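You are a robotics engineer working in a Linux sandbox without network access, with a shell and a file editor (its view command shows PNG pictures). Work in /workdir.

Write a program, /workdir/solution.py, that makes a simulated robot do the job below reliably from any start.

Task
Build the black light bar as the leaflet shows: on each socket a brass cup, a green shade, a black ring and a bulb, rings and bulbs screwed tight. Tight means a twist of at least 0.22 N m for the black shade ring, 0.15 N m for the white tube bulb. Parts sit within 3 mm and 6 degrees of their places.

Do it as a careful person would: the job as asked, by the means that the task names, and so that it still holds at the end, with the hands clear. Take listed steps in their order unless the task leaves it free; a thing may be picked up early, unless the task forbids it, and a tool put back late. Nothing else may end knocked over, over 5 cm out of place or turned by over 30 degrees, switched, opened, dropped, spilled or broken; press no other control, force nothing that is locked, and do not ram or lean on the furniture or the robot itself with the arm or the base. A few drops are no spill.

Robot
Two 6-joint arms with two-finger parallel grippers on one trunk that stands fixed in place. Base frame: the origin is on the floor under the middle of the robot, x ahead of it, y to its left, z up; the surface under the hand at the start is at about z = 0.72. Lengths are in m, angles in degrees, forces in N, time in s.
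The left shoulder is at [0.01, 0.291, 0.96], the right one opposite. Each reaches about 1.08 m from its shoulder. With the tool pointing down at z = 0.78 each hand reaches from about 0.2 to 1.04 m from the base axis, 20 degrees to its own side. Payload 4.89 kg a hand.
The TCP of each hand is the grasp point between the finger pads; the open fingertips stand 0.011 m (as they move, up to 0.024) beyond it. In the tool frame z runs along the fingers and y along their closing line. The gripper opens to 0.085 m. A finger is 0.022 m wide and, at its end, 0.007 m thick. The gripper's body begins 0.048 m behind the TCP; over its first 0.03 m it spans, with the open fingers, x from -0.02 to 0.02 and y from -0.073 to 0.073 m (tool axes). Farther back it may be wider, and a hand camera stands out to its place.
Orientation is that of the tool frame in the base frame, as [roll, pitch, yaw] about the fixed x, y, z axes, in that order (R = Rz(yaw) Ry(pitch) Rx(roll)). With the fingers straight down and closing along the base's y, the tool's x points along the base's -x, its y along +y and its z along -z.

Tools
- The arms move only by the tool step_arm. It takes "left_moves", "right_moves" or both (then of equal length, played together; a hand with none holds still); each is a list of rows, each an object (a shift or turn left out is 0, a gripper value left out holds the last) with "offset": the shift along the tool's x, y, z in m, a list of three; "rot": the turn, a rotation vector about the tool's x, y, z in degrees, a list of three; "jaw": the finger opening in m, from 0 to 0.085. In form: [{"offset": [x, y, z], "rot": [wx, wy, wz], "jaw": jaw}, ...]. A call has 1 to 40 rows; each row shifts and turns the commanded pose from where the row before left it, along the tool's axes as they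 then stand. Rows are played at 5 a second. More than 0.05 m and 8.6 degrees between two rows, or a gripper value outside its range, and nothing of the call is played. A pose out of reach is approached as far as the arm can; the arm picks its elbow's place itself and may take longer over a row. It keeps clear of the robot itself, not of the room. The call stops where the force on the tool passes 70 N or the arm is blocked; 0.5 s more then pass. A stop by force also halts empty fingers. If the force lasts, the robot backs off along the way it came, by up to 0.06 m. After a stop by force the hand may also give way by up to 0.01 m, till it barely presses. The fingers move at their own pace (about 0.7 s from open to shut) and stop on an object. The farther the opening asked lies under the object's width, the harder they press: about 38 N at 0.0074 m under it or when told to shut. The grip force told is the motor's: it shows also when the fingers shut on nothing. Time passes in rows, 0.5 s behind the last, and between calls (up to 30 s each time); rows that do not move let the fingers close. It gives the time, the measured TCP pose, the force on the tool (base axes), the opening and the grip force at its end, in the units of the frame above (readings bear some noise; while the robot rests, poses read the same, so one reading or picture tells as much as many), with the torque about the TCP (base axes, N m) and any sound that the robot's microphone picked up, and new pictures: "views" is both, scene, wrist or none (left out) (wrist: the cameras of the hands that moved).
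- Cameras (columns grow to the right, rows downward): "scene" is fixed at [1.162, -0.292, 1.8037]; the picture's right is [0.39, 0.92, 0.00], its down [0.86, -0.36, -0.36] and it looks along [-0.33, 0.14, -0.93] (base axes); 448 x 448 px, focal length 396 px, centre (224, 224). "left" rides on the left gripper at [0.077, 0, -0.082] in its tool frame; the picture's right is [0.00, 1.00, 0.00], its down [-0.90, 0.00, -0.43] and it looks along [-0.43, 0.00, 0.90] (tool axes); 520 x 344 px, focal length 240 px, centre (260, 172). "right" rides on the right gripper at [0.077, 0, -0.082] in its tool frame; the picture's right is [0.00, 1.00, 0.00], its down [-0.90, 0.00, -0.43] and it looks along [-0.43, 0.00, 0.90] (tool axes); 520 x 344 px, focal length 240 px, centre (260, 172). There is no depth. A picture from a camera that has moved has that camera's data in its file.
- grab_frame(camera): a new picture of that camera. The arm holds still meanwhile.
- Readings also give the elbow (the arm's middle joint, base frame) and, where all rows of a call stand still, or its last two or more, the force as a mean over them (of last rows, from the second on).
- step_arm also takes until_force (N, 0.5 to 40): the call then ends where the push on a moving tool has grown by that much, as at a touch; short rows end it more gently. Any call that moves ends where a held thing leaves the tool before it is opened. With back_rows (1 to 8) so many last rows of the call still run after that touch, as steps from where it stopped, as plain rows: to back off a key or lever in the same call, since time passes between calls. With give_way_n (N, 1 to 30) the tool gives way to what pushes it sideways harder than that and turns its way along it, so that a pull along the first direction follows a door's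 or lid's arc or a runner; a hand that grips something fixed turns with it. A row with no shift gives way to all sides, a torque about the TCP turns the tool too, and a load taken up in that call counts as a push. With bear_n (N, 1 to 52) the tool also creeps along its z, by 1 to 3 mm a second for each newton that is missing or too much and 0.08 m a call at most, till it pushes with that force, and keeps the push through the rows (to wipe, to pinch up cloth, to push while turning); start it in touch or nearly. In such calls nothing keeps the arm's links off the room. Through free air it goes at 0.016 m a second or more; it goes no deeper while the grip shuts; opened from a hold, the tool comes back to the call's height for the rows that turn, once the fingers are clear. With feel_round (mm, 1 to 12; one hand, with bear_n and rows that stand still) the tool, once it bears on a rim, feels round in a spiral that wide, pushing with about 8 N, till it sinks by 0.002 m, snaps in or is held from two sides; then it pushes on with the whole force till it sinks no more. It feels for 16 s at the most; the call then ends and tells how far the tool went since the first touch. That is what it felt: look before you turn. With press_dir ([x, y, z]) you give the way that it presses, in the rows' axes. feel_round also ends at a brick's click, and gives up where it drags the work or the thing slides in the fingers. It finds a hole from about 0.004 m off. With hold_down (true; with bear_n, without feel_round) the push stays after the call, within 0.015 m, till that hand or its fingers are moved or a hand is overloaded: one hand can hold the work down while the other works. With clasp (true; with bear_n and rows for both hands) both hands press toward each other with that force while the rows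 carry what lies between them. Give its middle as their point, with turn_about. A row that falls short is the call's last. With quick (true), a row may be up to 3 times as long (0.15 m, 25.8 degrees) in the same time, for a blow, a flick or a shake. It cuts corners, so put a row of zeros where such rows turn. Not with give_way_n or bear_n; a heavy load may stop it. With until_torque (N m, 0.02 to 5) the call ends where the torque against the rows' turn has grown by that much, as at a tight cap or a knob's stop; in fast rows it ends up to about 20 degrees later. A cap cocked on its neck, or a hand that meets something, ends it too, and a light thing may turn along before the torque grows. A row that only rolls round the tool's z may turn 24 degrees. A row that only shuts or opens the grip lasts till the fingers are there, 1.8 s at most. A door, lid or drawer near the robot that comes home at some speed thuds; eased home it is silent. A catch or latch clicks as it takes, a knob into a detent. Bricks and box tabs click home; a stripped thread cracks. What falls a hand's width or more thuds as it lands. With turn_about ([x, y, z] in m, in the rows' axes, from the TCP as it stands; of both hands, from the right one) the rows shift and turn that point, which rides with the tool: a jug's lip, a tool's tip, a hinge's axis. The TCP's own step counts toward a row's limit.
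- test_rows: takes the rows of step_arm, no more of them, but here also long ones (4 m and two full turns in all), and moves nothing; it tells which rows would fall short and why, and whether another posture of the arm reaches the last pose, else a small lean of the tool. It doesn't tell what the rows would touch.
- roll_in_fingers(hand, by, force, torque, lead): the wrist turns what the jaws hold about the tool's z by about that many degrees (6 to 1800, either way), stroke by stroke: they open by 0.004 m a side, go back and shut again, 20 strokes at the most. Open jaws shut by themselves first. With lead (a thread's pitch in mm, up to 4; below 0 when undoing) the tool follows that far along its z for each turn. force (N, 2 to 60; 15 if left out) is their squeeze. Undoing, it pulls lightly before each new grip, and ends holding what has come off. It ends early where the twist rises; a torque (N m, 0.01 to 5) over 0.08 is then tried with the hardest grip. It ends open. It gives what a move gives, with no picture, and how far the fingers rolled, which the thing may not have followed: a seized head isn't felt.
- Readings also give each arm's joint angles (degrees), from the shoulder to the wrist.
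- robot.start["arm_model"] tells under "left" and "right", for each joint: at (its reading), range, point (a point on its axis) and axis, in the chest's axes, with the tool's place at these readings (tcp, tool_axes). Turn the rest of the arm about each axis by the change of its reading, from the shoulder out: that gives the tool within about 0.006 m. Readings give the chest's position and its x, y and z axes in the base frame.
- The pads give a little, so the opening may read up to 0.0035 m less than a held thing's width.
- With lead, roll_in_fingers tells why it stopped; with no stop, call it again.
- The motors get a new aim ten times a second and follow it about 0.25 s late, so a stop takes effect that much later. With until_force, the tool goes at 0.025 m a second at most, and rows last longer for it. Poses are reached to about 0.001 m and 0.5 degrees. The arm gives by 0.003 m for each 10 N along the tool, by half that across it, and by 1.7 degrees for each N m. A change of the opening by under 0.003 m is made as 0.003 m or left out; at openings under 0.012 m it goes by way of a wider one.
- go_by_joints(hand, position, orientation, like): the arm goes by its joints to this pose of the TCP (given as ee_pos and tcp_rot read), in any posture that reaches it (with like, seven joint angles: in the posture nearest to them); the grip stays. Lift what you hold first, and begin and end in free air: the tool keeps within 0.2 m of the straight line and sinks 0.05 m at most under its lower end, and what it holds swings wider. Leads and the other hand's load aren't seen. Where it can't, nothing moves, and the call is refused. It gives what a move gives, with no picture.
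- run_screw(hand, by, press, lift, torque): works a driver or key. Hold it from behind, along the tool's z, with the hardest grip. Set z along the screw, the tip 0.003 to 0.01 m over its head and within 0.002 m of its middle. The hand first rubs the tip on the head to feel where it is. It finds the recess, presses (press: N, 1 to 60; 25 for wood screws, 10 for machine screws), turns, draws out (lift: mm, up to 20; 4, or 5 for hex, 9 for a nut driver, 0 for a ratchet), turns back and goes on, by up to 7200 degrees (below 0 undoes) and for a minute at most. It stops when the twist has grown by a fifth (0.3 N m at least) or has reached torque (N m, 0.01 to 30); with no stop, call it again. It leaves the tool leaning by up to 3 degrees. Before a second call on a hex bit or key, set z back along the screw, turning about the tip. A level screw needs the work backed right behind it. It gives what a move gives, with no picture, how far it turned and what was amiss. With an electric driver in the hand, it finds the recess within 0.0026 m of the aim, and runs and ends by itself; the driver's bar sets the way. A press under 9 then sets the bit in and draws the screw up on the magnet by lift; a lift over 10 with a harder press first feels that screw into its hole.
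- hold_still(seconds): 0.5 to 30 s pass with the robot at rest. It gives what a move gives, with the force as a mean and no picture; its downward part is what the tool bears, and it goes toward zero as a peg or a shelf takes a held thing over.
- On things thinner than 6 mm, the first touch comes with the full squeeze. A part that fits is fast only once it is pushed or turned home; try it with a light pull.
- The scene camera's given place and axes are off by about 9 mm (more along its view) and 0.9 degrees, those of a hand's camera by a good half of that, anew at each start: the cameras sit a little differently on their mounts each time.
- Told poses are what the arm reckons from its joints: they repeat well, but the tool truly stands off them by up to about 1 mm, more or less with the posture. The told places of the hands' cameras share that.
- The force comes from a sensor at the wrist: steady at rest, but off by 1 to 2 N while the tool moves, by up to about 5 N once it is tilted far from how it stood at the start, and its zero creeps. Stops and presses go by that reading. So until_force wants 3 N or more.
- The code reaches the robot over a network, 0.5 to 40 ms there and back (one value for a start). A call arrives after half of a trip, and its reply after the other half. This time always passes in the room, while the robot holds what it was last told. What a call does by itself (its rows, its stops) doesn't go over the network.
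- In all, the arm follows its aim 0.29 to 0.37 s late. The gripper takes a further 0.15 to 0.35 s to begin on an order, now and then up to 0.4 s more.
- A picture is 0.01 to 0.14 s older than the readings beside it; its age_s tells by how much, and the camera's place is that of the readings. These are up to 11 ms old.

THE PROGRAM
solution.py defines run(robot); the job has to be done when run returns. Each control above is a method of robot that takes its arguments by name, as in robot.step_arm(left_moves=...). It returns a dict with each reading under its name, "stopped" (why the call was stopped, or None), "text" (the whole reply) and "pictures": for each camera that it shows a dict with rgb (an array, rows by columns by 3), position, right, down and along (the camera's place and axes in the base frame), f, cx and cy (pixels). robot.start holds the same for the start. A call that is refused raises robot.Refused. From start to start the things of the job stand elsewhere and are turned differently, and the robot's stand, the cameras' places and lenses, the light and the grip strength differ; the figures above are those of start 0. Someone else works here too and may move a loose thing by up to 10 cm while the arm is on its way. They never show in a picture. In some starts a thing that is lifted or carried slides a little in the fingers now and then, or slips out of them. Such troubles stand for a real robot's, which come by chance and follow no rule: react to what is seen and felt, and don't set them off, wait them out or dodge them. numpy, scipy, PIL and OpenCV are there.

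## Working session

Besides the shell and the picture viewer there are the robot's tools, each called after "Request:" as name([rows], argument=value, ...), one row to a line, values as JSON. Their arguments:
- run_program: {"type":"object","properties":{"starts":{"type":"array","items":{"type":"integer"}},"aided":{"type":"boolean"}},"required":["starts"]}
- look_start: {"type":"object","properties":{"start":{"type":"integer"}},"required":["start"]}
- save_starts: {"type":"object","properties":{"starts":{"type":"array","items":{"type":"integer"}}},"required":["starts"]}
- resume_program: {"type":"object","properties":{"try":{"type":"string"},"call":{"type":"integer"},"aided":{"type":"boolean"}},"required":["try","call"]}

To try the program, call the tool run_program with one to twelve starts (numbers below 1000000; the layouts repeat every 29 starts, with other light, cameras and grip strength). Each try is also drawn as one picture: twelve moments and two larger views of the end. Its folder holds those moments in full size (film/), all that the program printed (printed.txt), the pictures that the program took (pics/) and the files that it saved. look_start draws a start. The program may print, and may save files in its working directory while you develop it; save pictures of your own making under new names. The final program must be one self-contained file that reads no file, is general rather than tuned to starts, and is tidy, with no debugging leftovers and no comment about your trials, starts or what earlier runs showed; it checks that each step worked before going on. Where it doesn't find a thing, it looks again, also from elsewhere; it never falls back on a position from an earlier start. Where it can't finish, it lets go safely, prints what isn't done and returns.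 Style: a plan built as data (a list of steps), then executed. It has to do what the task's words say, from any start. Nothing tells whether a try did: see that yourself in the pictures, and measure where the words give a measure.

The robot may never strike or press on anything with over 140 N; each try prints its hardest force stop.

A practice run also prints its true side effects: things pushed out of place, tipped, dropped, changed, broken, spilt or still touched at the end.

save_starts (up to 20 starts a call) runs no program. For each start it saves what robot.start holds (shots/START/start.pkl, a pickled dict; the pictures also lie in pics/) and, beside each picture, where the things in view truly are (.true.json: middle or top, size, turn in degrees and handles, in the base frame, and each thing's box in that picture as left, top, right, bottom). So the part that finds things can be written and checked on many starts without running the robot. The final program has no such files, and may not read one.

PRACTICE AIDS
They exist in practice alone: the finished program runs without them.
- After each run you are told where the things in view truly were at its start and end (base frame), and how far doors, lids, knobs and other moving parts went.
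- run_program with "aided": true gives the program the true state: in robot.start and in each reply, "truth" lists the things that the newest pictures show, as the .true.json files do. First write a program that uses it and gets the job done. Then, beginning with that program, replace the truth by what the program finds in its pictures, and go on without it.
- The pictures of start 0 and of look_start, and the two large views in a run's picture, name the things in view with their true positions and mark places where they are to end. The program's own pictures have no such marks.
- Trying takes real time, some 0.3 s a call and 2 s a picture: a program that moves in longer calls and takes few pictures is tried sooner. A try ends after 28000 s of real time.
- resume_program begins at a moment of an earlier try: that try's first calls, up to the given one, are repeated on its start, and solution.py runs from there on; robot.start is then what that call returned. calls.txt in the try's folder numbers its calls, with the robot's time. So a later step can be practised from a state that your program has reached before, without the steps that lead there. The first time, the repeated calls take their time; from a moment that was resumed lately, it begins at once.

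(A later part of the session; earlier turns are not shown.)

```bash
cd /workdir && wc -l src/*.py && ls runs | tail -20
```

```text
  295 src/a_shapes.py
  236 src/b_arm.py
  335 src/c_plan.py
  291 src/d_vision.py
  167 src/e_hand.py
  316 src/f_survey.py
  295 src/g_job.py
 1935 total
017_start3
017_start6
018_start0
019_start0
020_start0
021_start0
022_start0
023_start0
024_start29
024_start30
024_start32
024_start35
024_start36
024_start37
024_start39
024_start43
024_start46
024_start51
024_start54
024_start57
```

```bash
cd /workdir && cat src/a_shapes.py src/b_arm.py
```

```text
"""Build the three-light bar: on every socket a cup, a shade, a ring and a bulb.

The scene camera gives the lay of the bench. The hand cameras, calibrated on the
sockets, give exact places. Grasps and paths are chosen against a model of the
room, parts are seated by feel, and every step is checked before the next.
Lengths are in metres, angles in degrees, poses are 4x4 matrices in the base frame.
"""

from copy import copy
from dataclasses import dataclass, field
from itertools import combinations, islice, permutations, product
from typing import NamedTuple

import cv2
import numpy as np
from scipy.spatial.transform import Rotation

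X, Y, Z = np.eye(3)
TABLE = 0.72
SOCKETS = (-0.15, 0.0, 0.15)
SOCKET_TOP = 0.074
BLOCK_HOLES = (-0.085, 0.0, 0.085)


class Trouble(Exception):
    """A step did not go as planned."""


# --------------------------------------------------------------------------- poses

def unit(vectors):
    return vectors / np.maximum(np.linalg.norm(vectors, axis=-1, keepdims=True), 1e-12)


def frame(axes=np.eye(3), origin=(0.0, 0.0, 0.0)):
    axes, origin = np.asarray(axes, float), np.asarray(origin, float)
    pose = np.zeros(np.broadcast_shapes(axes.shape[:-2], origin.shape[:-1]) + (4, 4))
    pose[..., :3, :3], pose[..., :3, 3], pose[..., 3, 3] = axes, origin, 1.0
    return pose


def shift(offset):
    return frame(origin=offset)


def turn(axis, degrees):
    return frame(Rotation.from_rotvec(np.multiply.outer(np.radians(degrees), axis)).as_matrix())


def place(pose, points):
    """Points given in the pose's frame, in the outer frame."""
    return np.asarray(points) @ pose[:3, :3].T + pose[:3, 3]


def local(pose, points):
    """Points given in the outer frame, in the pose's frame."""
    return (np.asarray(points) - pose[:3, 3]) @ pose[:3, :3]


def angle(a, b):
    return np.degrees(np.arccos(np.clip(unit(a) @ unit(b), -1.0, 1.0)))


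def swing(a, b):
    """The shortest turn that takes direction a to direction b."""
    return turn(unit(np.cross(a, b)), angle(a, b))


def about(point, motion):
    return shift(point) @ motion @ shift(-np.asarray(point))


def gap(a, b):
    """Distance and angle between two poses."""
    turned = Rotation.from_matrix(a[:3, :3].T @ b[:3, :3]).magnitude()
    return np.linalg.norm(a[:3, 3] - b[:3, 3]), np.degrees(turned)


# -------------------------------------------------------------------------- shapes

# How the inner side of an edge differs from its outer side, as weights on log(r, g, b).
BRIGHT = np.array([1.0, 1.0, 1.0]) / 3
DARK = -BRIGHT
WARM = np.array([0.6, 0.0, -0.6])
EITHER = np.zeros(3)


class Edges(NamedTuple):
    """Points on edges, with the edge's run, its outer side and its colour step."""
    points: np.ndarray
    runs: np.ndarray
    outs: np.ndarray
    cues: np.ndarray

    @staticmethod
    def join(pieces):
        return Edges(*(np.concatenate([np.broadcast_to(p[i], p[0].shape) for p in pieces]) for i in range(4)))

    def only(self, which):
        return Edges(*(column[which] for column in self))


def spokes(angles):
    return np.stack([np.cos(angles), np.sin(angles), np.zeros_like(angles)], -1)


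def circle_edges(radius, height, side, cue):
    radial = spokes(np.linspace(0, 2 * np.pi, 48, endpoint=False))
    return radius * radial + height * Z, np.cross(Z, radial), side * radial, cue


class Lathe:
    """A solid of revolution about z; outer runs up its outside, inner back down its inside."""

    CELL = 0.0005

    def __init__(self, outer, inner, cue, circles=(), at=(0, 0, 0)):
        self.outer, self.cue, self.at = np.array(outer, float), cue, np.array(at, float)
        self.circles = [circle_edges(*circle) for circle in circles]
        section = np.array(list(outer) + list(inner), float)
        self.corner = np.array([-0.02, section[:, 1].min() - 0.03])
        size = np.ceil((section.max(0) + 0.03 - self.corner) / self.CELL).astype(int)
        section[section[:, 0] == 0, 0] = self.corner[0]
        solid = np.zeros(size[::-1], np.uint8)
        cv2.fillPoly(solid, [np.rint((section - self.corner) / self.CELL).astype(np.int32)], 1)
        outside, inside = (cv2.distanceTransform(m, cv2.DIST_L2, cv2.DIST_MASK_PRECISE) for m in (1 - solid, solid))
        self.field = (outside - np.maximum(inside - 1, 0)).T * self.CELL

    def distance(self, points):
        points = points - self.at
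        cell = (np.stack([np.hypot(points[..., 0], points[..., 1]), points[..., 2]], -1) - self.corner) / self.CELL
        inside = np.clip(cell, 0, np.array(self.field.shape) - 1)
        index = np.rint(inside).astype(int)
        near, beyond = self.field[index[..., 0], index[..., 1]], np.linalg.norm(cell - inside, axis=-1) * self.CELL
        return np.where(beyond > 0, np.hypot(near + beyond * 0.8, beyond * 0.6), near)

    def edges(self, eye):
        eye = eye - self.at
        runs = np.diff(self.outer, axis=0)
        normals = np.vstack([(0, -1), unit(runs[:, ::-1] * (1, -1)), (0, 1)])
        pieces = list(self.circles)
        for (radius, height), below, above in zip(self.outer, normals, normals[1:]):
            if below[0] * above[1] > below[1] * above[0]:
                points, along, radial, _ = circle_edges(radius, height, 1, self.cue)
                faces = [n[0] * radial + n[1] * Z for n in (below, above)]
                front = [((eye - points) * face).sum(1) > 0 for face in faces]
                rim = front[0] != front[1]
                pieces.append((points[rim], along[rim], (faces[0] + faces[1])[rim], self.cue))
        bearing, away = np.arctan2(eye[1], eye[0]), max(np.hypot(eye[0], eye[1]), 1e-9)
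        for start, run, (out, up) in zip(self.outer, runs, normals[1:]):
            cosine = (start[0] - up / out * (eye[2] - start[1])) / away
            if abs(cosine) < 1:
                count = int(np.hypot(*run) / 0.003) + 1
                rings = start + run * ((np.arange(count) + 0.5) / count)[:, None]
                for radial in spokes(bearing + np.arccos(cosine) * np.array([1, -1])):
                    pieces.append((rings[:, :1] * radial + rings[:, 1:] * Z, run[0] * radial + run[1] * Z,
                                   out * radial + up * Z, self.cue))
        edges = Edges.join(pieces)
        return edges._replace(points=edges.points + self.at)


class Box:
    """A box; its edges are its outline as seen from the eye, and the circles on its top."""

    def __init__(self, half, pose, cue=None, holes=()):
        self.half, self.pose, self.cue, self.holes = np.array(half, float), pose, cue, holes

    def distance(self, points):
        over = np.abs(local(self.pose, points)) - self.half
        return np.linalg.norm(np.maximum(over, 0), axis=-1) + np.minimum(over.max(-1), 0)

    def edges(self, eye):
        eye, axes = local(self.pose, eye), np.eye(3)
        pieces = [(np.zeros((0, 3)), X, X, EITHER)]
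        for run in range(3 if self.cue is not None else 0):
            a, b = axes[run - 1], axes[run - 2]
            along = np.arange(-self.half[run] + 0.006, self.half[run] - 0.005, 0.01)[:, None] * axes[run]
            for one, two in ((a, b), (a, -b), (-a, b), (-a, -b)):
                corner = (one + two) * self.half
                if ((eye - corner) @ one > 0) != ((eye - corner) @ two > 0):
                    pieces.append((corner + along, axes[run], one + two, self.cue))
        for centre, radius in self.holes:
            points, along, radial, cue = circle_edges(radius, self.half[2], 1, DARK)
            pieces.append(((points + centre)[::3], along[::3], radial[::3], cue))
        points, runs, outs, cues = Edges.join(pieces)
        return Edges(place(self.pose, points), runs @ self.pose[:3, :3].T, outs @ self.pose[:3, :3].T, cues)


def socket_shape(offset):
    return Lathe([(0.019, 0.025), (0.0188, 0.072), (0.018, SOCKET_TOP)],
                 [(0.0138, SOCKET_TOP), (0.0138, 0.052), (0, 0.052), (0, 0.025)],
                 BRIGHT, [(0.0138, SOCKET_TOP, -1, BRIGHT)], at=(offset, 0, 0))


class Kind(NamedTuple):
    """A sort of thing: its solids, its middle's height, its reach from there, its search grid."""
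    solids: list
    middle: float
    size: float
    grid: float
    turn_step: float


KINDS = {
    "cup": Kind([Lathe([(0.0265, 0.0008), (0.0266, 0.0243), (0.0253, 0.026)], [(0.0197, 0.026), (0.0197, 0)],
                       WARM, [(0.0197, 0.026, -1, EITHER), (0.0199, 0, -1, WARM)])], 0.013, 0.031, 0.0035, 15),
    "shade": Kind([Lathe([(0.038, 0), (0.052, 0.008), (0.0607, 0.02), (0.0626, 0.03), (0.0625, 0.043)],
                         [(0.06, 0.044), (0.06, 0.031), (0.057, 0.021), (0.049, 0.01), (0.037, 0.003),
                          (0.02, 0.003), (0.02, 0)],
                         EITHER, [(0.0598, 0.044, 1, BRIGHT), (0.0201, 0.0025, -1, BRIGHT)])], 0.022, 0.067, 0.007, 15),
    "ring": Kind([Lathe([(0.0272, 0.0005), (0.0272, 0.0154)], [(0.0192, 0.016), (0.0192, 0)],
                        DARK, [(0.0271, 0.0154, 1, EITHER), (0.0192, 0.0158, -1, EITHER), (0.0193, 0.0002, -1, DARK)])],
                 0.008, 0.029, 0.0035, 15),
    "bulb": Kind([Lathe([(0.009, 0.0012), (0.0126, 0.005), (0.0128, 0.024), (0.0138, 0.028), (0.0225, 0.046),
                         (0.0225, 0.087), (0.0154, 0.098), (0.0086, 0.1025)], [(0, 0.103), (0, 0)],
                        BRIGHT)], 0.0515, 0.054, 0.007, 18),
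    "bar": Kind([Box((0.21, 0.05, 0.0125), shift((0, 0, 0.0125)))] + [socket_shape(s) for s in SOCKETS],
                0.037, 0.22, 0.008, 4),
    "socket": Kind([socket_shape(0)], 0.05, 0.032, 0.0035, 360),
    "block": Kind([Box((0.125, 0.03, 0.012), shift((0, 0, 0.012)), WARM, [((h, 0, 0), 0.014) for h in BLOCK_HOLES])],
                  0.012, 0.13, 0.01, 6),
    "leaflet": Kind([Box((0.21, 0.151, 0.002), shift((0, -0.022, 0.133)) @ turn(X, 60.6), BRIGHT),
                     Box((0.21, 0.096, 0.002), shift((0, 0, 0.002))),
                     Box((0.14, 0.04, 0.08), shift((0, 0.05, 0.08)))], 0.133, 0.27, 0.016, 6),
}


@dataclass(eq=False)
class Thing:
    """A thing in the room. Its pose is at the middle of its foot, with z along its axis."""
    kind: str
    pose: np.ndarray
    proven: bool = False                        # whether a hand's camera has shown it well
    socket: int = None                          # the socket that it is on
    seated: bool = False                        # whether it sits there as it should
    refused: set = field(default_factory=set)   # the sockets whose thread doesn't take it
    rolled: float = 0.0                         # how far it has been screwed
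    tight: bool = False

    @property
    def axis(self):
        return self.pose[:3, 2]

    @property
    def middle(self):
        return place(self.pose, KINDS[self.kind].middle * Z)

    @property
    def dim(self):
        """Whether it is a black ring on the table, whose edges are too faint to know it by."""
        return self.kind == "ring" and self.middle[2] < TABLE + 0.03

    def distance(self, points):
        points = local(self.pose, points)
        return np.min([solid.distance(points) for solid in KINDS[self.kind].solids], axis=0)

    def edges(self, eye):
        """The edges that show from the eye, their outs square to the line of sight."""
        points, runs, outs, cues = Edges.join([s.edges(local(self.pose, eye)) for s in KINDS[self.kind].solids])
        points, runs, outs = place(self.pose, points), runs @ self.pose[:3, :3].T, outs @ self.pose[:3, :3].T
        across = unit(np.cross(runs, points - eye))
        if self.kind == "bulb" and self.pose[2, 3] > TABLE + 0.035:     # it may stand before a shade that is whiter
            cues = 0 * cues
        return Edges(points, runs, across * np.sign((across * outs).sum(1))[:, None], cues)

    def balls(self):
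        """Centres and radii of balls that cover a part."""
        if self.kind == "bulb":
            heights, radii = np.array([(0.012, 0.015), (0.032, 0.018), (0.05, 0.023), (0.066, 0.023), (0.081, 0.024)]).T
            return place(self.pose, heights[:, None] * Z), radii
        bands = {"cup": [(0.021, 0.006, 0.008), (0.021, 0.02, 0.008)], "ring": [(0.021, 0.008, 0.009)],
                 "shade": [(0.032, 0.009, 0.011), (0.048, 0.019, 0.012), (0.054, 0.036, 0.011)]}[self.kind]
        radial = spokes(np.linspace(0, 2 * np.pi, 14, endpoint=False))
        centres = np.concatenate([r * radial + h * Z for r, h, _ in bands])
        return place(self.pose, centres), np.repeat([b[2] for b in bands], len(radial))


def lying(kind):
    """The pose of a part that lies on its side on the table, with its middle over the origin."""
    height, tilt = {"bulb": (0.022, 93), "cup": (0.027, 90), "ring": (0.027, 90)}[kind]
    return shift((0, 0, TABLE + height)) @ turn(Y, tilt) @ shift(-KINDS[kind].middle * Z)


STANDING = shift(TABLE * Z)


def yawed(kind, rest):
    return turn(Z, np.arange(0.0, 360, KINDS[kind].turn_step)) @ rest


def usual_rests(kind):
    """The poses in which a thing is laid out on the table."""
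    if kind in ("block", "leaflet"):
        return yawed(kind, STANDING)
    return yawed(kind, lying(kind)) if kind == "bulb" else STANDING[None]


# ----------------------------------------------------------------------- arm model

def finger_tip(jaw):
    """How far the fingertips stand beyond the TCP at this opening."""
    return np.sqrt(0.0571 ** 2 - (jaw / 2 - 0.005) ** 2) - 0.0325


def hand_balls(jaw):
    """Balls that cover the hand, in the tool frame: x, y, z, radius and the room that each needs."""
    face, tip = jaw / 2, finger_tip(jaw)
    finger = [(x, face + 0.0037, tip - back, 0.0037, 0.0012) for x in (-0.008, 0, 0.008) for back in (0.003, 0.011)]
    finger += [(x, face + 0.007, tip - 0.019, 0.0075, 0.0015) for x in (-0.005, 0.005)]
    finger += [(0, face + 0.011, tip - 0.033, 0.013, 0.002), (0, face + 0.015, tip - 0.05, 0.018, 0.0012),
               (0, 0.036 + 0.2 * jaw, -0.064, 0.021, 0.005), (0, 0.02, -0.069, 0.021, 0.002),
               (0, 0.038, -0.088, 0.026, 0.006)]
    body = [(0, 0, z, 0.042, 0.008) for z in (-0.105, -0.135, -0.17, -0.205)]
    camera = [(0.077, 0, -0.092, 0.028, 0.006), (0.05, 0, -0.11, 0.018, 0.006)]
    return np.array(finger + [(x, -y, z, r, m) for x, y, z, r, m in finger] + body + camera)


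class Arm:
    """Kinematics of one arm, elbow up. The left arm is the mirror image of the right one."""

    UPPER, FORE, INSET, LINK, REACH = 0.425, 0.392, 0.134, 0.1, 0.242
    LOW = np.array([-60, -80, 8, -40, 22, -171])
    HIGH = np.array([100, 100, 156, 235, 158, 171])
    PARKED = np.array([-30.0, -28.0, 120.0, 92.0, 90.0, -30.0])

    def __init__(self, side, base):
        self.side, self.base = side, np.array(base, float)
        self.mirror = np.array([1.0, -1.0 if side == "left" else 1.0, 1.0])

    def joints(self, poses):
        """Joint angles for tool poses; nan where a pose is out of reach."""
        axes = poses[..., :3, :3] * np.outer(self.mirror, self.mirror)
        x, z = axes[..., 0], axes[..., 2]
        wrist = (poses[..., :3, 3] - self.base) * self.mirror - self.REACH * z
        with np.errstate(invalid="ignore"):
            q1 = np.arctan2(wrist[..., 1], wrist[..., 0]) - np.arcsin(self.INSET / np.hypot(wrist[..., 0], wrist[..., 1]))
            ahead = spokes(q1)
            inward = np.cross(Z, ahead)
            link = unit(np.cross(z, inward))
            end = wrist - self.LINK * link
            out, up = (end * ahead).sum(-1), end[..., 2]
            q3 = np.arccos((out ** 2 + up ** 2 - self.UPPER ** 2 - self.FORE ** 2) / (2 * self.UPPER * self.FORE))
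            q2 = np.arctan2(out, up) - np.arctan2(self.FORE * np.sin(q3), self.UPPER + self.FORE * np.cos(q3))
            q4 = q2 + q3 + np.arctan2(link[..., 2], (link * ahead).sum(-1))
            q5 = np.arccos((z * inward).sum(-1))
            q6 = np.arctan2((np.cross(x, link) * z).sum(-1), -(link * x).sum(-1))
        return np.degrees(np.stack([q1, q2, q3, q4, q5, q6], -1))

    def skeleton(self, joints):
        """Tool poses, and the elbow, the forearm's end, the arm's inward side and the wrist link."""
        q1, q2, q3, q4, q5, q6 = (np.radians(joints[..., i, None]) for i in range(6))
        ahead = spokes(q1[..., 0])
        inward = np.cross(Z, ahead)
        elbow = self.UPPER * (np.sin(q2) * ahead + np.cos(q2) * Z)
        end = elbow + self.FORE * (np.sin(q2 + q3) * ahead + np.cos(q2 + q3) * Z)
        link = np.cos(q4 - q2 - q3) * ahead + np.sin(q4 - q2 - q3) * Z
        z = np.cos(q5) * inward + np.sin(q5) * np.cross(inward, link)
        x = -np.cos(q6) * link - np.sin(q6) * np.cross(z, link)
        tcp = end + self.INSET * inward + self.LINK * link + self.REACH * z
        m = self.mirror
        axes = np.stack([x, np.cross(z, x), z], -1) * np.outer(m, m)
        return frame(axes, self.base + tcp * m), self.base + elbow * m, self.base + end * m, inward * m, link * m

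    def tool(self, joints):
        return self.skeleton(joints)[0]

    def in_range(self, joints):
        return ((joints >= self.LOW) & (joints <= self.HIGH)).all(-1)

    def balls(self, joints, hand):
        """Centres of balls that cover arm and hand, their radii with the room they need, and the hand's room to its arm."""
        tool, elbow, end, inward, link = self.skeleton(joints)
        wrist = end + self.INSET * inward
        arm = [(self.base + (elbow - self.base) * t + 0.138 * inward, 0.054) for t in (0.4, 0.55, 0.7, 0.85)]
        arm += [(elbow + inward * v, 0.059) for v in (0.02, 0.085, 0.15)]
        arm += [(elbow + (end - elbow) * t + 0.007 * inward, 0.044) for t in np.arange(0.14, 0.9, 0.12)]
        arm += [(end + inward * v, 0.048) for v in (-0.013, 0.04, 0.09)]
        arm += [(wrist + link * d, 0.047) for d in (-0.015, 0.045, 0.1)]
        arm += [(wrist + link * self.LINK - 0.02 * tool[..., :3, 2], 0.046)]
        carried = np.einsum("...ij,nj->...ni", tool[..., :3, :3], hand[:, :3]) + tool[..., None, :3, 3]
        links = np.stack([centre for centre, _ in arm], -2)
        radii = np.array([radius for _, radius in arm])
        large = hand[:, 3] > 0.01
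        apart = np.linalg.norm(carried[..., large, None, :] - links[..., None, :15, :], axis=-1)
        own = (apart - hand[large, 3, None] - radii[:15]).min((-1, -2)) - 0.02
        return np.concatenate([links, carried], -2), np.r_[radii + 0.005, hand[:, 3] + hand[:, 4]], own


class Room:
    """What is known of the room: the things on the table, the places to keep out of, and spots of bare table."""

    def __init__(self, arms):
        self.arms = arms
        self.things, self.bounds, self.spots = [], [], np.zeros((0, 3))
        self.stand = [Box((0.15, 0.7, 0.4), shift((0.06, 0, 0.41))), Box((0.07, 0.04, 0.6), shift((0.03, 0, 1.4)))]
        self.idle = {a.side: [b.balls(b.PARKED, hand_balls(0.085))[:2] for b in arms if b is not a][0] for a in arms}

    def all(self, kind):
        return [thing for thing in self.things if thing.kind == kind]

    def without(self, thing):
        return [other for other in self.things if other is not thing]

    def loose(self, kind):
        return [thing for thing in self.all(kind) if not thing.seated]

    def seated(self, kind):
        return [thing for thing in self.all(kind) if thing.seated]

    def on_table(self):
        return [thing for thing in self.things if thing.kind in PARTS and thing.socket is None]

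    def open_to(self, part):
        """The sockets that still need such a part and have not refused this one."""
        taken = {other.socket for other in self.all(part.kind) if other is not part}
        free = [socket for socket in range(len(SOCKETS)) if socket not in taken]
        return [socket for socket in free if socket not in part.refused] or free

    def note_refusal(self, part):
        """The thread of its socket doesn't take this part; if that leaves it no socket, the earlier verdicts are doubted."""
        part.refused.add(part.socket)
        if part.refused.issuperset(self.open_to(part)):
            part.refused = {part.socket}

    @property
    def bar(self):
        return self.all("bar")[0]

    def seat(self, socket, height):
        """The upright pose on a socket's axis, this high over the table."""
        return self.bar.pose @ shift((SOCKETS[socket], 0, height))

    def move_bar(self, pose):
        """Put the bar somewhere else, with all that is on it."""
        motion = pose @ np.linalg.inv(self.bar.pose)
        for thing in self.things:
            if thing.kind == "bar" or thing.socket is not None:
                thing.pose = motion @ thing.pose

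    def space(self, centres, radii, without=()):
        """The room left around balls, as far as 0.03 m."""
        room = np.minimum(centres[..., 2] - TABLE - radii, 0.03)
        radii = np.broadcast_to(radii, room.shape)
        for box in self.bounds:
            room = np.minimum(room, box.distance(centres) - radii)
        for thing in self.things:
            if thing not in without:
                near = np.abs(centres - thing.middle).max(-1) < KINDS[thing.kind].size + radii + 0.03
                if near.any():
                    room[near] = np.minimum(room[near], thing.distance(centres[near]) - radii[near])
        return room

    def clearance(self, arm, joints, hand, without=()):
        """The least room around an arm in each of these postures; below zero where it would touch."""
        centres, radii, own = arm.balls(joints, hand)
        room = self.space(centres, radii, without).min(-1)
        bulky = radii > 0.03
        centres, radii = centres[..., bulky, :], radii[bulky]
        for box in self.stand:
            room = np.minimum(room, (box.distance(centres) - radii).min(-1))
        others, other_radii = self.idle[arm.side]
        others, other_radii = others[other_radii > 0.03], other_radii[other_radii > 0.03]
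        squares = (centres ** 2).sum(-1)[..., None] + (others ** 2).sum(-1) - 2 * centres @ others.T
        apart = np.sqrt(np.maximum(squares, 0)) - radii[:, None] - other_radii
        return np.minimum(np.minimum(room, own), apart.min((-1, -2)) - 0.01)

    def strain(self, arm, tracks, hand, without=()):
        """How awkward it is to pass through each row of tool poses; infinite where it can't be done."""
        joints = arm.joints(tracks)
        cost = np.full(len(tracks), np.inf)
        room = np.where(arm.in_range(joints).all(-1), 1.0, -1.0)
        for stage in range(tracks.shape[1]):
            able = room > 0
            if able.any():
                room[able] = np.minimum(room[able], self.clearance(arm, joints[able, stage], hand, without))
        able = room > 0
        q = joints[able]
        posture = (np.maximum(35 - q[..., 2], 0) / 25 + np.maximum(q[..., 2] - 140, 0) / 25
                   + np.maximum(np.abs(q[..., 4] - 90) - 35, 0) / 25 + (np.abs(q[..., 5]) / 170) ** 2 * 0.4)
        cost[able] = posture.max(-1) + self.tightness(arm, q, hand, without)
        return cost

    def tightness(self, arm, joints, hand, without):
        """A cost that grows as anything but the table comes near the arm or the hand."""
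        if not len(joints):
            return 0.0
        centres, radii, own = arm.balls(joints[:, 0], hand)
        room = self.space(centres, radii, without)
        by_table = (radii < 0.02) & (np.abs(room - (centres[..., 2] - TABLE - radii)) < 1e-9)
        wanted = np.where(radii > 0.03, 0.03, 0.008)
        return 2 * (np.maximum(1 - np.where(by_table, 1, room) / wanted, 0) ** 2).max(-1)

    def passable(self, arm, start, end, hand, without):
        """Whether the straight way in joint space keeps clear, with room to spare away from its ends."""
        way = np.linspace(start, end, int(np.abs(end - start).max() / 1.5) + 3)
        room = self.clearance(arm, way, hand, without)
        travel = np.linalg.norm(np.diff(arm.tool(way)[:, :3, 3], axis=0), axis=1)
        gone = np.r_[0, np.cumsum(travel)]
        need = np.minimum(np.minimum(room[0] + 0.1 * gone, room[-1] + 0.1 * (gone[-1] - gone)) - 0.002, 0.012)
        return bool((room >= need).all())

    def route(self, arm, start, end, hand, without=()):
        """Joint postures that lead from start to end, by the lowest free way that is found."""
        def stops(joints):
            tool = arm.tool(joints)
            home = unit((arm.base - tool[:3, 3]) * (1, 1, 0))
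            moves = [(up, back) for up in (0.025, 0.05, 0.08, 0.12, 0.18, 0.26) for back in (0, 0.04, 0.1, 0.2)]
            vias = arm.joints(shift([up * Z + back * home for up, back in moves]) @ tool)
            costs = np.array([up + 0.7 * back for up, back in moves])[arm.in_range(vias)]
            vias = vias[arm.in_range(vias)]
            roomy = self.clearance(arm, vias, hand, without) > 0.011 if len(vias) else []
            return [(0.0, joints)] + list(zip(costs[roomy], vias[roomy]))

        known = {}

        def free(a, b):
            key = (a.tobytes(), b.tobytes())
            if key not in known:
                known[key] = a is b or self.passable(arm, a, b, hand, without)
            return known[key]

        if free(start, end):
            return [start, end]
        pairs = sorted(((c + d, a, b) for c, a in stops(start) for d, b in stops(end)), key=lambda pair: pair[0])
        upright = [np.array([q1, -5, 85, 80, 90, (start[5] + end[5]) / 2]) for q1 in ((start[0] + end[0]) / 2, 10)]
        for middle in [[]] + [[via] for via in upright]:
            for _, a, b in pairs:
                way = [start, a, *middle, b, end]
                if free(start, a) and free(b, end) and all(free(p, q) for p, q in zip(way, way[1:])):
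                    return way
        raise Trouble(f"no free way for the {arm.side} arm")
```

```bash
cd /workdir && cat src/c_plan.py
```

```text
# ------------------------------------------------------------------ grasp planning

class Part(NamedTuple):
    """How a part is held and where it ends. Heights are those of its foot over the table."""
    width: float        # across the grip
    set_down: float     # where it comes to rest when put on its socket
    home: float         # where it is when the job is done
    pitch: float = 0.0  # of its thread, in mm
    twist: float = 0.0  # that it is tightened with, in N m

    @property
    def thread(self):
        """The turn that takes it from where it is set down to where it is home."""
        return (self.set_down - self.home) / self.pitch * 360_000


PARTS = {
    "cup": Part(0.054, 0.025, 0.025),
    "shade": Part(0.005, 0.051, 0.051),
    "ring": Part(0.0545, 0.063, 0.054, 3.0, 0.42),
    "bulb": Part(0.045, 0.0625, 0.0525, 3.6, 0.32),
}
SCREWING = {"ring": 0.0075, "bulb": 0.054}   # the fingertips' height over the part's foot
BULB_BASE = 0.026                            # the width of a bulb's screw base
GRIP_SLACK = 0.0038                          # how far the opening may differ from the width of what it holds
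SEAT_SLACK = 0.005                           # how far a height that is seen or felt may be off
STROKE_START = -60                           # the wrist's roll where screwing begins
STAGING = 2.5                                # what a stop on the table is reckoned to cost
HOVER = 0.085
SPINS = turn(Z, np.arange(0, 360, 6.0))


class Grasp(NamedTuple):
    """The tool's pose in a part's frame, the width that it holds, its opening on the way, and its cost."""
    pose: np.ndarray
    width: float
    opening: float
    cost: float

    @property
    def sets(self):
        """Whether a part that is held so can be set on a socket."""
        return self.pose[2, 2] < -0.4 and self.width != BULB_BASE


def grip_pose(width, pitch, height, depth, side=0.0):
    """The tool, pitched about its closing line, with its fingertips this far past a point of the part."""
    return shift((0, side, height)) @ turn(Y, 180 + pitch) @ shift((depth - finger_tip(width)) * Z)


def grasps(kind, pose):
    """The ways to hold a part that rests in this pose, best first, each good at any spin about its axis."""
    part, upright, found = PARTS[kind], pose[2, 2] > 0.8, []

    def add(cost, *grip, width=part.width):
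        held = grip_pose(width, *grip)
        found.append(Grasp(held, width, width + 0.0155, cost))
        if kind != "shade":
            found.append(Grasp(held, width, width + 0.008, cost + 0.6))

    if kind == "shade":
        for pitch, side in product((0, -12, 12, -24, 24), (0.061, -0.061)):
            add(abs(pitch) / 20, pitch, 0.037, 0.009, side)
    elif upright and kind == "bulb":
        for pitch in (36, -36, 43, -43, 50, -50, 57):       # steep enough to lay it down with
            add((abs(pitch) - 36) / 50, pitch, 0.072, 0.011)
    elif upright:
        for pitch in range(-42, 43, 7):
            lean, depth = np.radians(abs(pitch)), 0.0075 if abs(pitch) > 25 else 0.014 if kind == "cup" else 0.009
            tips = 0.0052 if kind == "cup" else 0.0032
            add((pitch / 25) ** 2 + abs(pitch) / 50, pitch, tips + depth * np.cos(lean) + 0.011 * np.sin(lean), depth)
    else:
        pitches = (36, 43, 50, 57, 64, 72, 81, 90, 102, 114, 124, 133, 142)
        for pitch, sign, depth in product(pitches, (1, -1), (0.011, 0.0045)):
            cost = 0.3 * (sign < 0) + 0.8 * (depth < 0.01)
            if kind == "bulb":
                add(cost, sign * pitch, 0.068, depth)
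                add(cost + 0.3, sign * pitch, 0.056, depth)
                add(cost + 2.0, sign * pitch, 0.013, depth, width=BULB_BASE)
            else:
                add(cost, sign * pitch, KINDS[kind].middle, depth)
    return sorted(found, key=lambda grasp: grasp.cost)


def way_out(tools):
    """The steepest way up that keeps a part between the fingers."""
    closing = tools[..., :3, 1]
    return unit(Z - closing * closing[..., 2:])


def table_tracks(tools):
    """Tool poses on the way between a part on the table and the hover over it."""
    return np.stack([shift(way_out(tools) * rise) @ tools for rise in (0, 0.02, 0.045, HOVER)], 1)


def socket_tracks(kind, tools):
    """Tool poses on the way between a part set down on its socket and the hover over it."""
    top = SOCKET_TOP - PARTS[kind].set_down + 0.015
    return np.stack([shift(rise * Z) @ tools for rise in (0, top / 2, top)], 1)


def release_opening(kind):
    return PARTS[kind].width + 0.009


class Move(NamedTuple):
    """One carry: who takes what how, and where the tool is at the pick and at the set-down."""
    cost: float
    arm: Arm
    thing: Thing
    grasp: Grasp
    pick: np.ndarray
    drop: np.ndarray
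    socket: int = None


def cheapest(moves):
    return min((move for move in moves if move and np.isfinite(move.cost)), key=lambda move: move.cost, default=None)


class Planner:
    """Chooses carries and screwing postures that are in reach and clear of everything."""

    def __init__(self, room):
        self.room = room

    def picks(self, arm, poses, grasp, without):
        """For each pose of a part on the table: the cost of taking it with this grasp, and the tool's pose."""
        tools = poses[:, None] @ SPINS @ grasp.pose
        cost = np.where((tools[..., 2, 2] < -0.5) & (np.abs(tools[..., 2, 1]) < 0.62), 5 * tools[..., 2, 1] ** 2, np.inf)
        able = np.isfinite(cost)
        cost[able] += self.room.strain(arm, table_tracks(tools[able]), hand_balls(grasp.opening), without)
        best = np.arange(len(poses)), cost.argmin(1)
        return cost[best] + grasp.cost, tools[best]

    def pick(self, arm, thing, grasp):
        cost, tools = self.picks(arm, thing.pose[None], grasp, (thing,))
        return cost[0], tools[0]

    def set_on(self, arm, thing, hold, socket, like=None):
        """The cost and the tool's pose for setting a part on a socket, the tool being at hold in the part's frame."""
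        tools = self.room.seat(socket, PARTS[thing.kind].set_down) @ SPINS @ hold
        cost = self.room.strain(arm, socket_tracks(thing.kind, tools), hand_balls(release_opening(thing.kind)), (thing,))
        if like is not None:
            cost += np.array([gap(like, tool)[1] for tool in tools]) / 60
        return cost.min(), tools[cost.argmin()]

    def best_socket(self, arm, thing, hold, sockets):
        """Of these sockets the easiest, the tool's pose there, and the mean cost of all; None if none is in reach."""
        options = [(*self.set_on(arm, thing, hold, socket), socket) for socket in sockets]
        cost, drop, socket = min(options, key=lambda option: option[0], default=(np.inf, None, None))
        if np.isfinite(cost):
            return socket, drop, max(cost, np.mean([min(option[0], 2 * STAGING) for option in options]))
        return None

    def direct(self, thing, sockets):
        """The best single carry of a part to one of these sockets, with a grasp that suits the others too; or None."""
        best = None
        for grasp in grasps(thing.kind, thing.pose):
            if best and grasp.cost > best.cost:
                break
            for arm in self.room.arms if grasp.sets else ():
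                taking, pick = self.pick(arm, thing, grasp)
                goal = np.isfinite(taking) and self.best_socket(arm, thing, grasp.pose, sockets)
                if goal:
                    socket, drop, setting = goal
                    best = cheapest([best, Move(taking + setting, arm, thing, grasp, pick, drop, socket)])
        return best

    def free_rests(self, thing, count=40):
        """Poses in which a part could rest on open places of the table."""
        spots, others = self.room.spots, self.room.without(thing) + self.room.bounds
        room = np.min([other.distance(spots + (TABLE + 0.015) * Z) for other in others], axis=0)
        chosen = []
        for index in np.argsort(-room):
            if room[index] > KINDS[thing.kind].size + 0.01 and len(chosen) < count:
                if all(np.linalg.norm(spots[index] - spot) > 0.055 for spot in chosen):
                    chosen.append(spots[index])
        return (shift(np.reshape(chosen, (-1, 1, 3))) @ usual_rests(thing.kind)).reshape(-1, 4, 4)

    def onward(self, thing, rests, sockets):
        """What it would cost to bring a part from each of these resting poses to one of the sockets."""
        cost = np.full(len(rests), np.inf)
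        for arm in self.room.arms if len(rests) else ():
            ways = [(self.best_socket(arm, thing, grasp.pose, sockets), grasp) for grasp in grasps(thing.kind, rests[0])
                    if grasp.sets and grasp.cost < 0.7]
            ways = [(goal[2], grasp) for goal, grasp in ways if goal]
            for setting, grasp in sorted(ways, key=lambda way: way[0] + way[1].cost)[:4]:
                cost = np.minimum(cost, setting + self.picks(arm, rests, grasp, (thing,))[0])
        return cost

    def aside(self, thing, sockets=(), later=None):
        """The best carry of a part to another place on the table, from where it can later go to one of the sockets."""
        rests, moves = self.free_rests(thing), []
        extra = np.linalg.norm(rests[:, :3, 3] - thing.middle, axis=1)
        if sockets:
            extra += (later or self).onward(thing, rests, sockets)
        best = np.argsort(extra)[:min(np.isfinite(extra).sum(), 150)]
        for arm in self.room.arms if len(best) else ():
            ways = [(*self.pick(arm, thing, grasp), grasp) for grasp in grasps(thing.kind, thing.pose)]
            for taking, pick, grasp in sorted(ways, key=lambda way: way[0])[:8]:
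                if np.isfinite(taking):
                    cost, drops = self.picks(arm, rests[best], grasp, (thing,))
                    cost += extra[best] - grasp.cost
                    moves.append(Move(STAGING + taking + cost.min(), arm, thing, grasp, pick, drops[cost.argmin()]))
        return cheapest(moves)

    def shared_out(self, parts, sockets):
        """The carry to the first of the sockets when the parts are shared out among them at the least cost; or None."""
        moves = {(part, socket): self.direct(part, [socket]) for part in parts for socket in sockets}
        cost = {key: min(move.cost, 2 * STAGING) if move else 2 * STAGING for key, move in moves.items()}
        orders = [order for order in permutations(parts) if moves[order[0], sockets[0]]]
        order = min(orders, key=lambda order: sum(cost[key] for key in zip(order, sockets)), default=None)
        return order and moves[order[0], sockets[0]]

    def next_move(self, kind):
        """The next carry that brings a part of this kind nearer to a socket. One that sits wrongly comes first."""
        room = self.room
        parts = [part for part in room.loose(kind) if part.socket is not None][:1] or room.loose(kind)
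        if not parts:
            raise Trouble(f"a {kind} is missing")
        if kind == "bulb":      # which socket's thread takes a bulb shows only when it is set in
            goals = {part: room.open_to(part) for part in parts}
            move = cheapest(self.direct(part, goals[part]) for part in parts)
        else:
            goals = {part: room.open_to(parts[0])[:1] for part in parts}
            move = self.shared_out(parts, room.open_to(parts[0]))
        if not move or move.cost > STAGING + 1:
            move = cheapest([move] + [self.aside(part, goals[part]) for part in parts])
        if not move:
            move = cheapest(self.aside(other) for other in room.on_table()
                            if any(0 < np.linalg.norm(other.middle - part.middle) < 0.12 for part in parts))
        if not move:
            raise Trouble(f"no {kind} can be reached")
        return move

    def early_move(self):
        """A carry that takes a part from where the shades, once they are on, would bar the way to it; or None."""
        room = copy(self.room)
        room.things = [thing for thing in room.things if thing.kind != "shade"]
        room.things += [Thing("shade", room.seat(socket, PARTS["shade"].home)) for socket in range(len(SOCKETS))]
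        later, parts = Planner(room), room.loose("ring") + room.loose("bulb")
        for part in parts:
            cost = np.inf
            for grasp, arm in product(grasps(part.kind, part.pose), room.arms):
                if cost > STAGING:
                    cost = min(cost, later.picks(arm, part.pose[None], grasp, parts)[0][0] - grasp.cost / 2)
            move = self.aside(part, [1], later) if cost > STAGING else None
            if move and move.cost < cost + 2 * STAGING:
                return move
        return None

    def over_socket(self, thing, arms):
        """The arm and the tool's pose for screwing a part: along its axis, or leaning a little to gain reach."""
        part, height, options = PARTS[thing.kind], thing.pose[2, 3] - self.room.bar.pose[2, 3], []
        for arm in arms:
            hand = hand_balls(part.width + 0.008)
            tool = self.room.seat(thing.socket, height) @ grip_pose(part.width, 0, SCREWING[thing.kind], 0)
            outward = unit((tool[:3, 3] - arm.base) * (1, 1, 0))
            for lean in (0, 1.5, 3, 4.5, 6):
                tools = about(tool[:3, 3], turn(np.cross(outward, Z), lean)) @ tool @ SPINS
                tracks = np.stack([shift(rise * Z) @ tools for rise in (part.home - height, 0, 0.035)], 1)
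                joints = arm.joints(tracks)
                if arm.in_range(joints).all(-1).any():
                    roll = joints[:, 0, 5]
                    cost = self.room.strain(arm, tracks[np.abs(roll) < 130], hand, (thing,)).max()
                    options.append((cost + lean / 2, arm, tools[np.abs(roll - STROKE_START).argmin()]))
        cost, arm, tool = min(options, key=lambda option: option[0], default=(np.inf, None, None))
        if not np.isfinite(cost):
            raise Trouble(f"the {thing.kind} on socket {thing.socket + 1} can't be reached from above")
        return arm, tool

    def kept(self, move, before):
        """The same carry for a part that has turned out to be a little off its former pose, or None if it won't do."""
        thing, hand = move.thing, hand_balls(move.grasp.opening)
        pick = thing.pose @ np.linalg.inv(before) @ move.pick
        strain = self.room.strain(move.arm, table_tracks(pick[None]), hand, (thing,))[0]
        return move._replace(pick=pick) if strain < move.cost + 0.5 else None

    def set_down(self, arm, thing, grasp):
        """The tool's pose for laying a held part on the table, near to where it is now."""
        rests = self.free_rests(thing)
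        cost, tools = self.picks(arm, rests, grasp, (thing,))
        cost += 3 * np.linalg.norm(rests[:, :3, 3] - thing.middle, axis=1)
        if not np.isfinite(cost).any():
            raise Trouble(f"there is no place to put the {thing.kind} down")
        return tools[cost.argmin()]

    def viewpoints(self, hand, target, distance):
        """Tool poses, well clear of everything, from which a hand's camera looks at a point; and their costs."""
        leans = np.array([turn(Y, 180 + pitch) @ turn(X, roll) for pitch in (-20, 0, 20, 40) for roll in (-20, 0, 20)])
        tools = (SPINS[::3, None] @ leans).reshape(-1, 4, 4)
        tools = shift(target - tools[:, :3, :3] @ place(hand.camera, distance * Z)) @ tools
        tools = tools[(tools @ hand.camera)[:, 2, 2] < -0.72]
        cost = self.room.strain(hand.arm, tools[:, None], hand.balls())
        tools, cost = tools[np.isfinite(cost)], cost[np.isfinite(cost)]
        roomy = self.room.clearance(hand.arm, hand.arm.joints(tools), hand.balls()) > 0.029
        return tools[roomy], cost[roomy]

    def vantage(self, hands, target, distance=0.3):
        """The hand and the tool's pose that give the easiest view of a point from above, or None."""
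        views = [(cost + (tool @ hand.camera)[2, 2], hand, tool)
                 for hand in hands for tool, cost in zip(*self.viewpoints(hand, target, distance))]
        return min(views, key=lambda view: view[0])[1:] if views else None

    def calibration_views(self, hand):
        """Tool poses that show the sockets from near and far, and from directions as different as may be."""
        tops = np.array([self.room.seat(socket, SOCKET_TOP + 0.003)[:3, 3] for socket in range(len(SOCKETS))])
        chosen = []
        for socket, distance in ((0, 0.2), (2, 0.2), (1, 0.2), (0, 0.32), (2, 0.32), (1, 0.32), (1, 0.26)):
            tools, cost = self.viewpoints(hand, tops[socket], distance)
            hidden = np.array([(~hand.sight(tool).shows(tops, self.room.all("leaflet"))).sum() for tool in tools])
            novelty = np.array([min([gap(other, tool)[1] for other in chosen] + [90]) for tool in tools])
            if (hidden < 2).any():
                chosen.append(tools[np.where(hidden < 2, np.sqrt(novelty) - cost - hidden, -np.inf).argmax()])
        return sorted(chosen, key=lambda tool: hand.arm.joints(tool)[5])

    def socket_view(self, hand, hover, socket):
        """A pose near the hover from which the camera sees the socket past the part in the hand."""
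        rim = place(self.room.seat(socket, SOCKET_TOP), 0.019 * spokes(np.arange(12) * np.pi / 6))
        offsets = np.array([away * way + up * Z for away in (0.03, 0.06, 0.09) for up in (0.01, 0.04, 0.07)
                            for way in spokes(np.arange(8) * np.pi / 4)])
        tools = shift(offsets) @ hover
        joints = hand.arm.joints(tools)
        able = hand.arm.in_range(joints)
        able[able] = self.room.clearance(hand.arm, joints[able], hand.balls(), (hand.held,)) > 0.008
        others = [thing for thing in self.room.things if thing is not hand.held and thing.kind != "bar"]

        def merit(index):
            held = Thing(hand.held.kind, tools[index] @ np.linalg.inv(hand.hold))
            return hand.sight(tools[index]).shows(rim, others + [held], 0.002).mean() - 2 * np.linalg.norm(offsets[index])

        return tools[max(np.flatnonzero(able), key=merit)] if able.any() else hover
```

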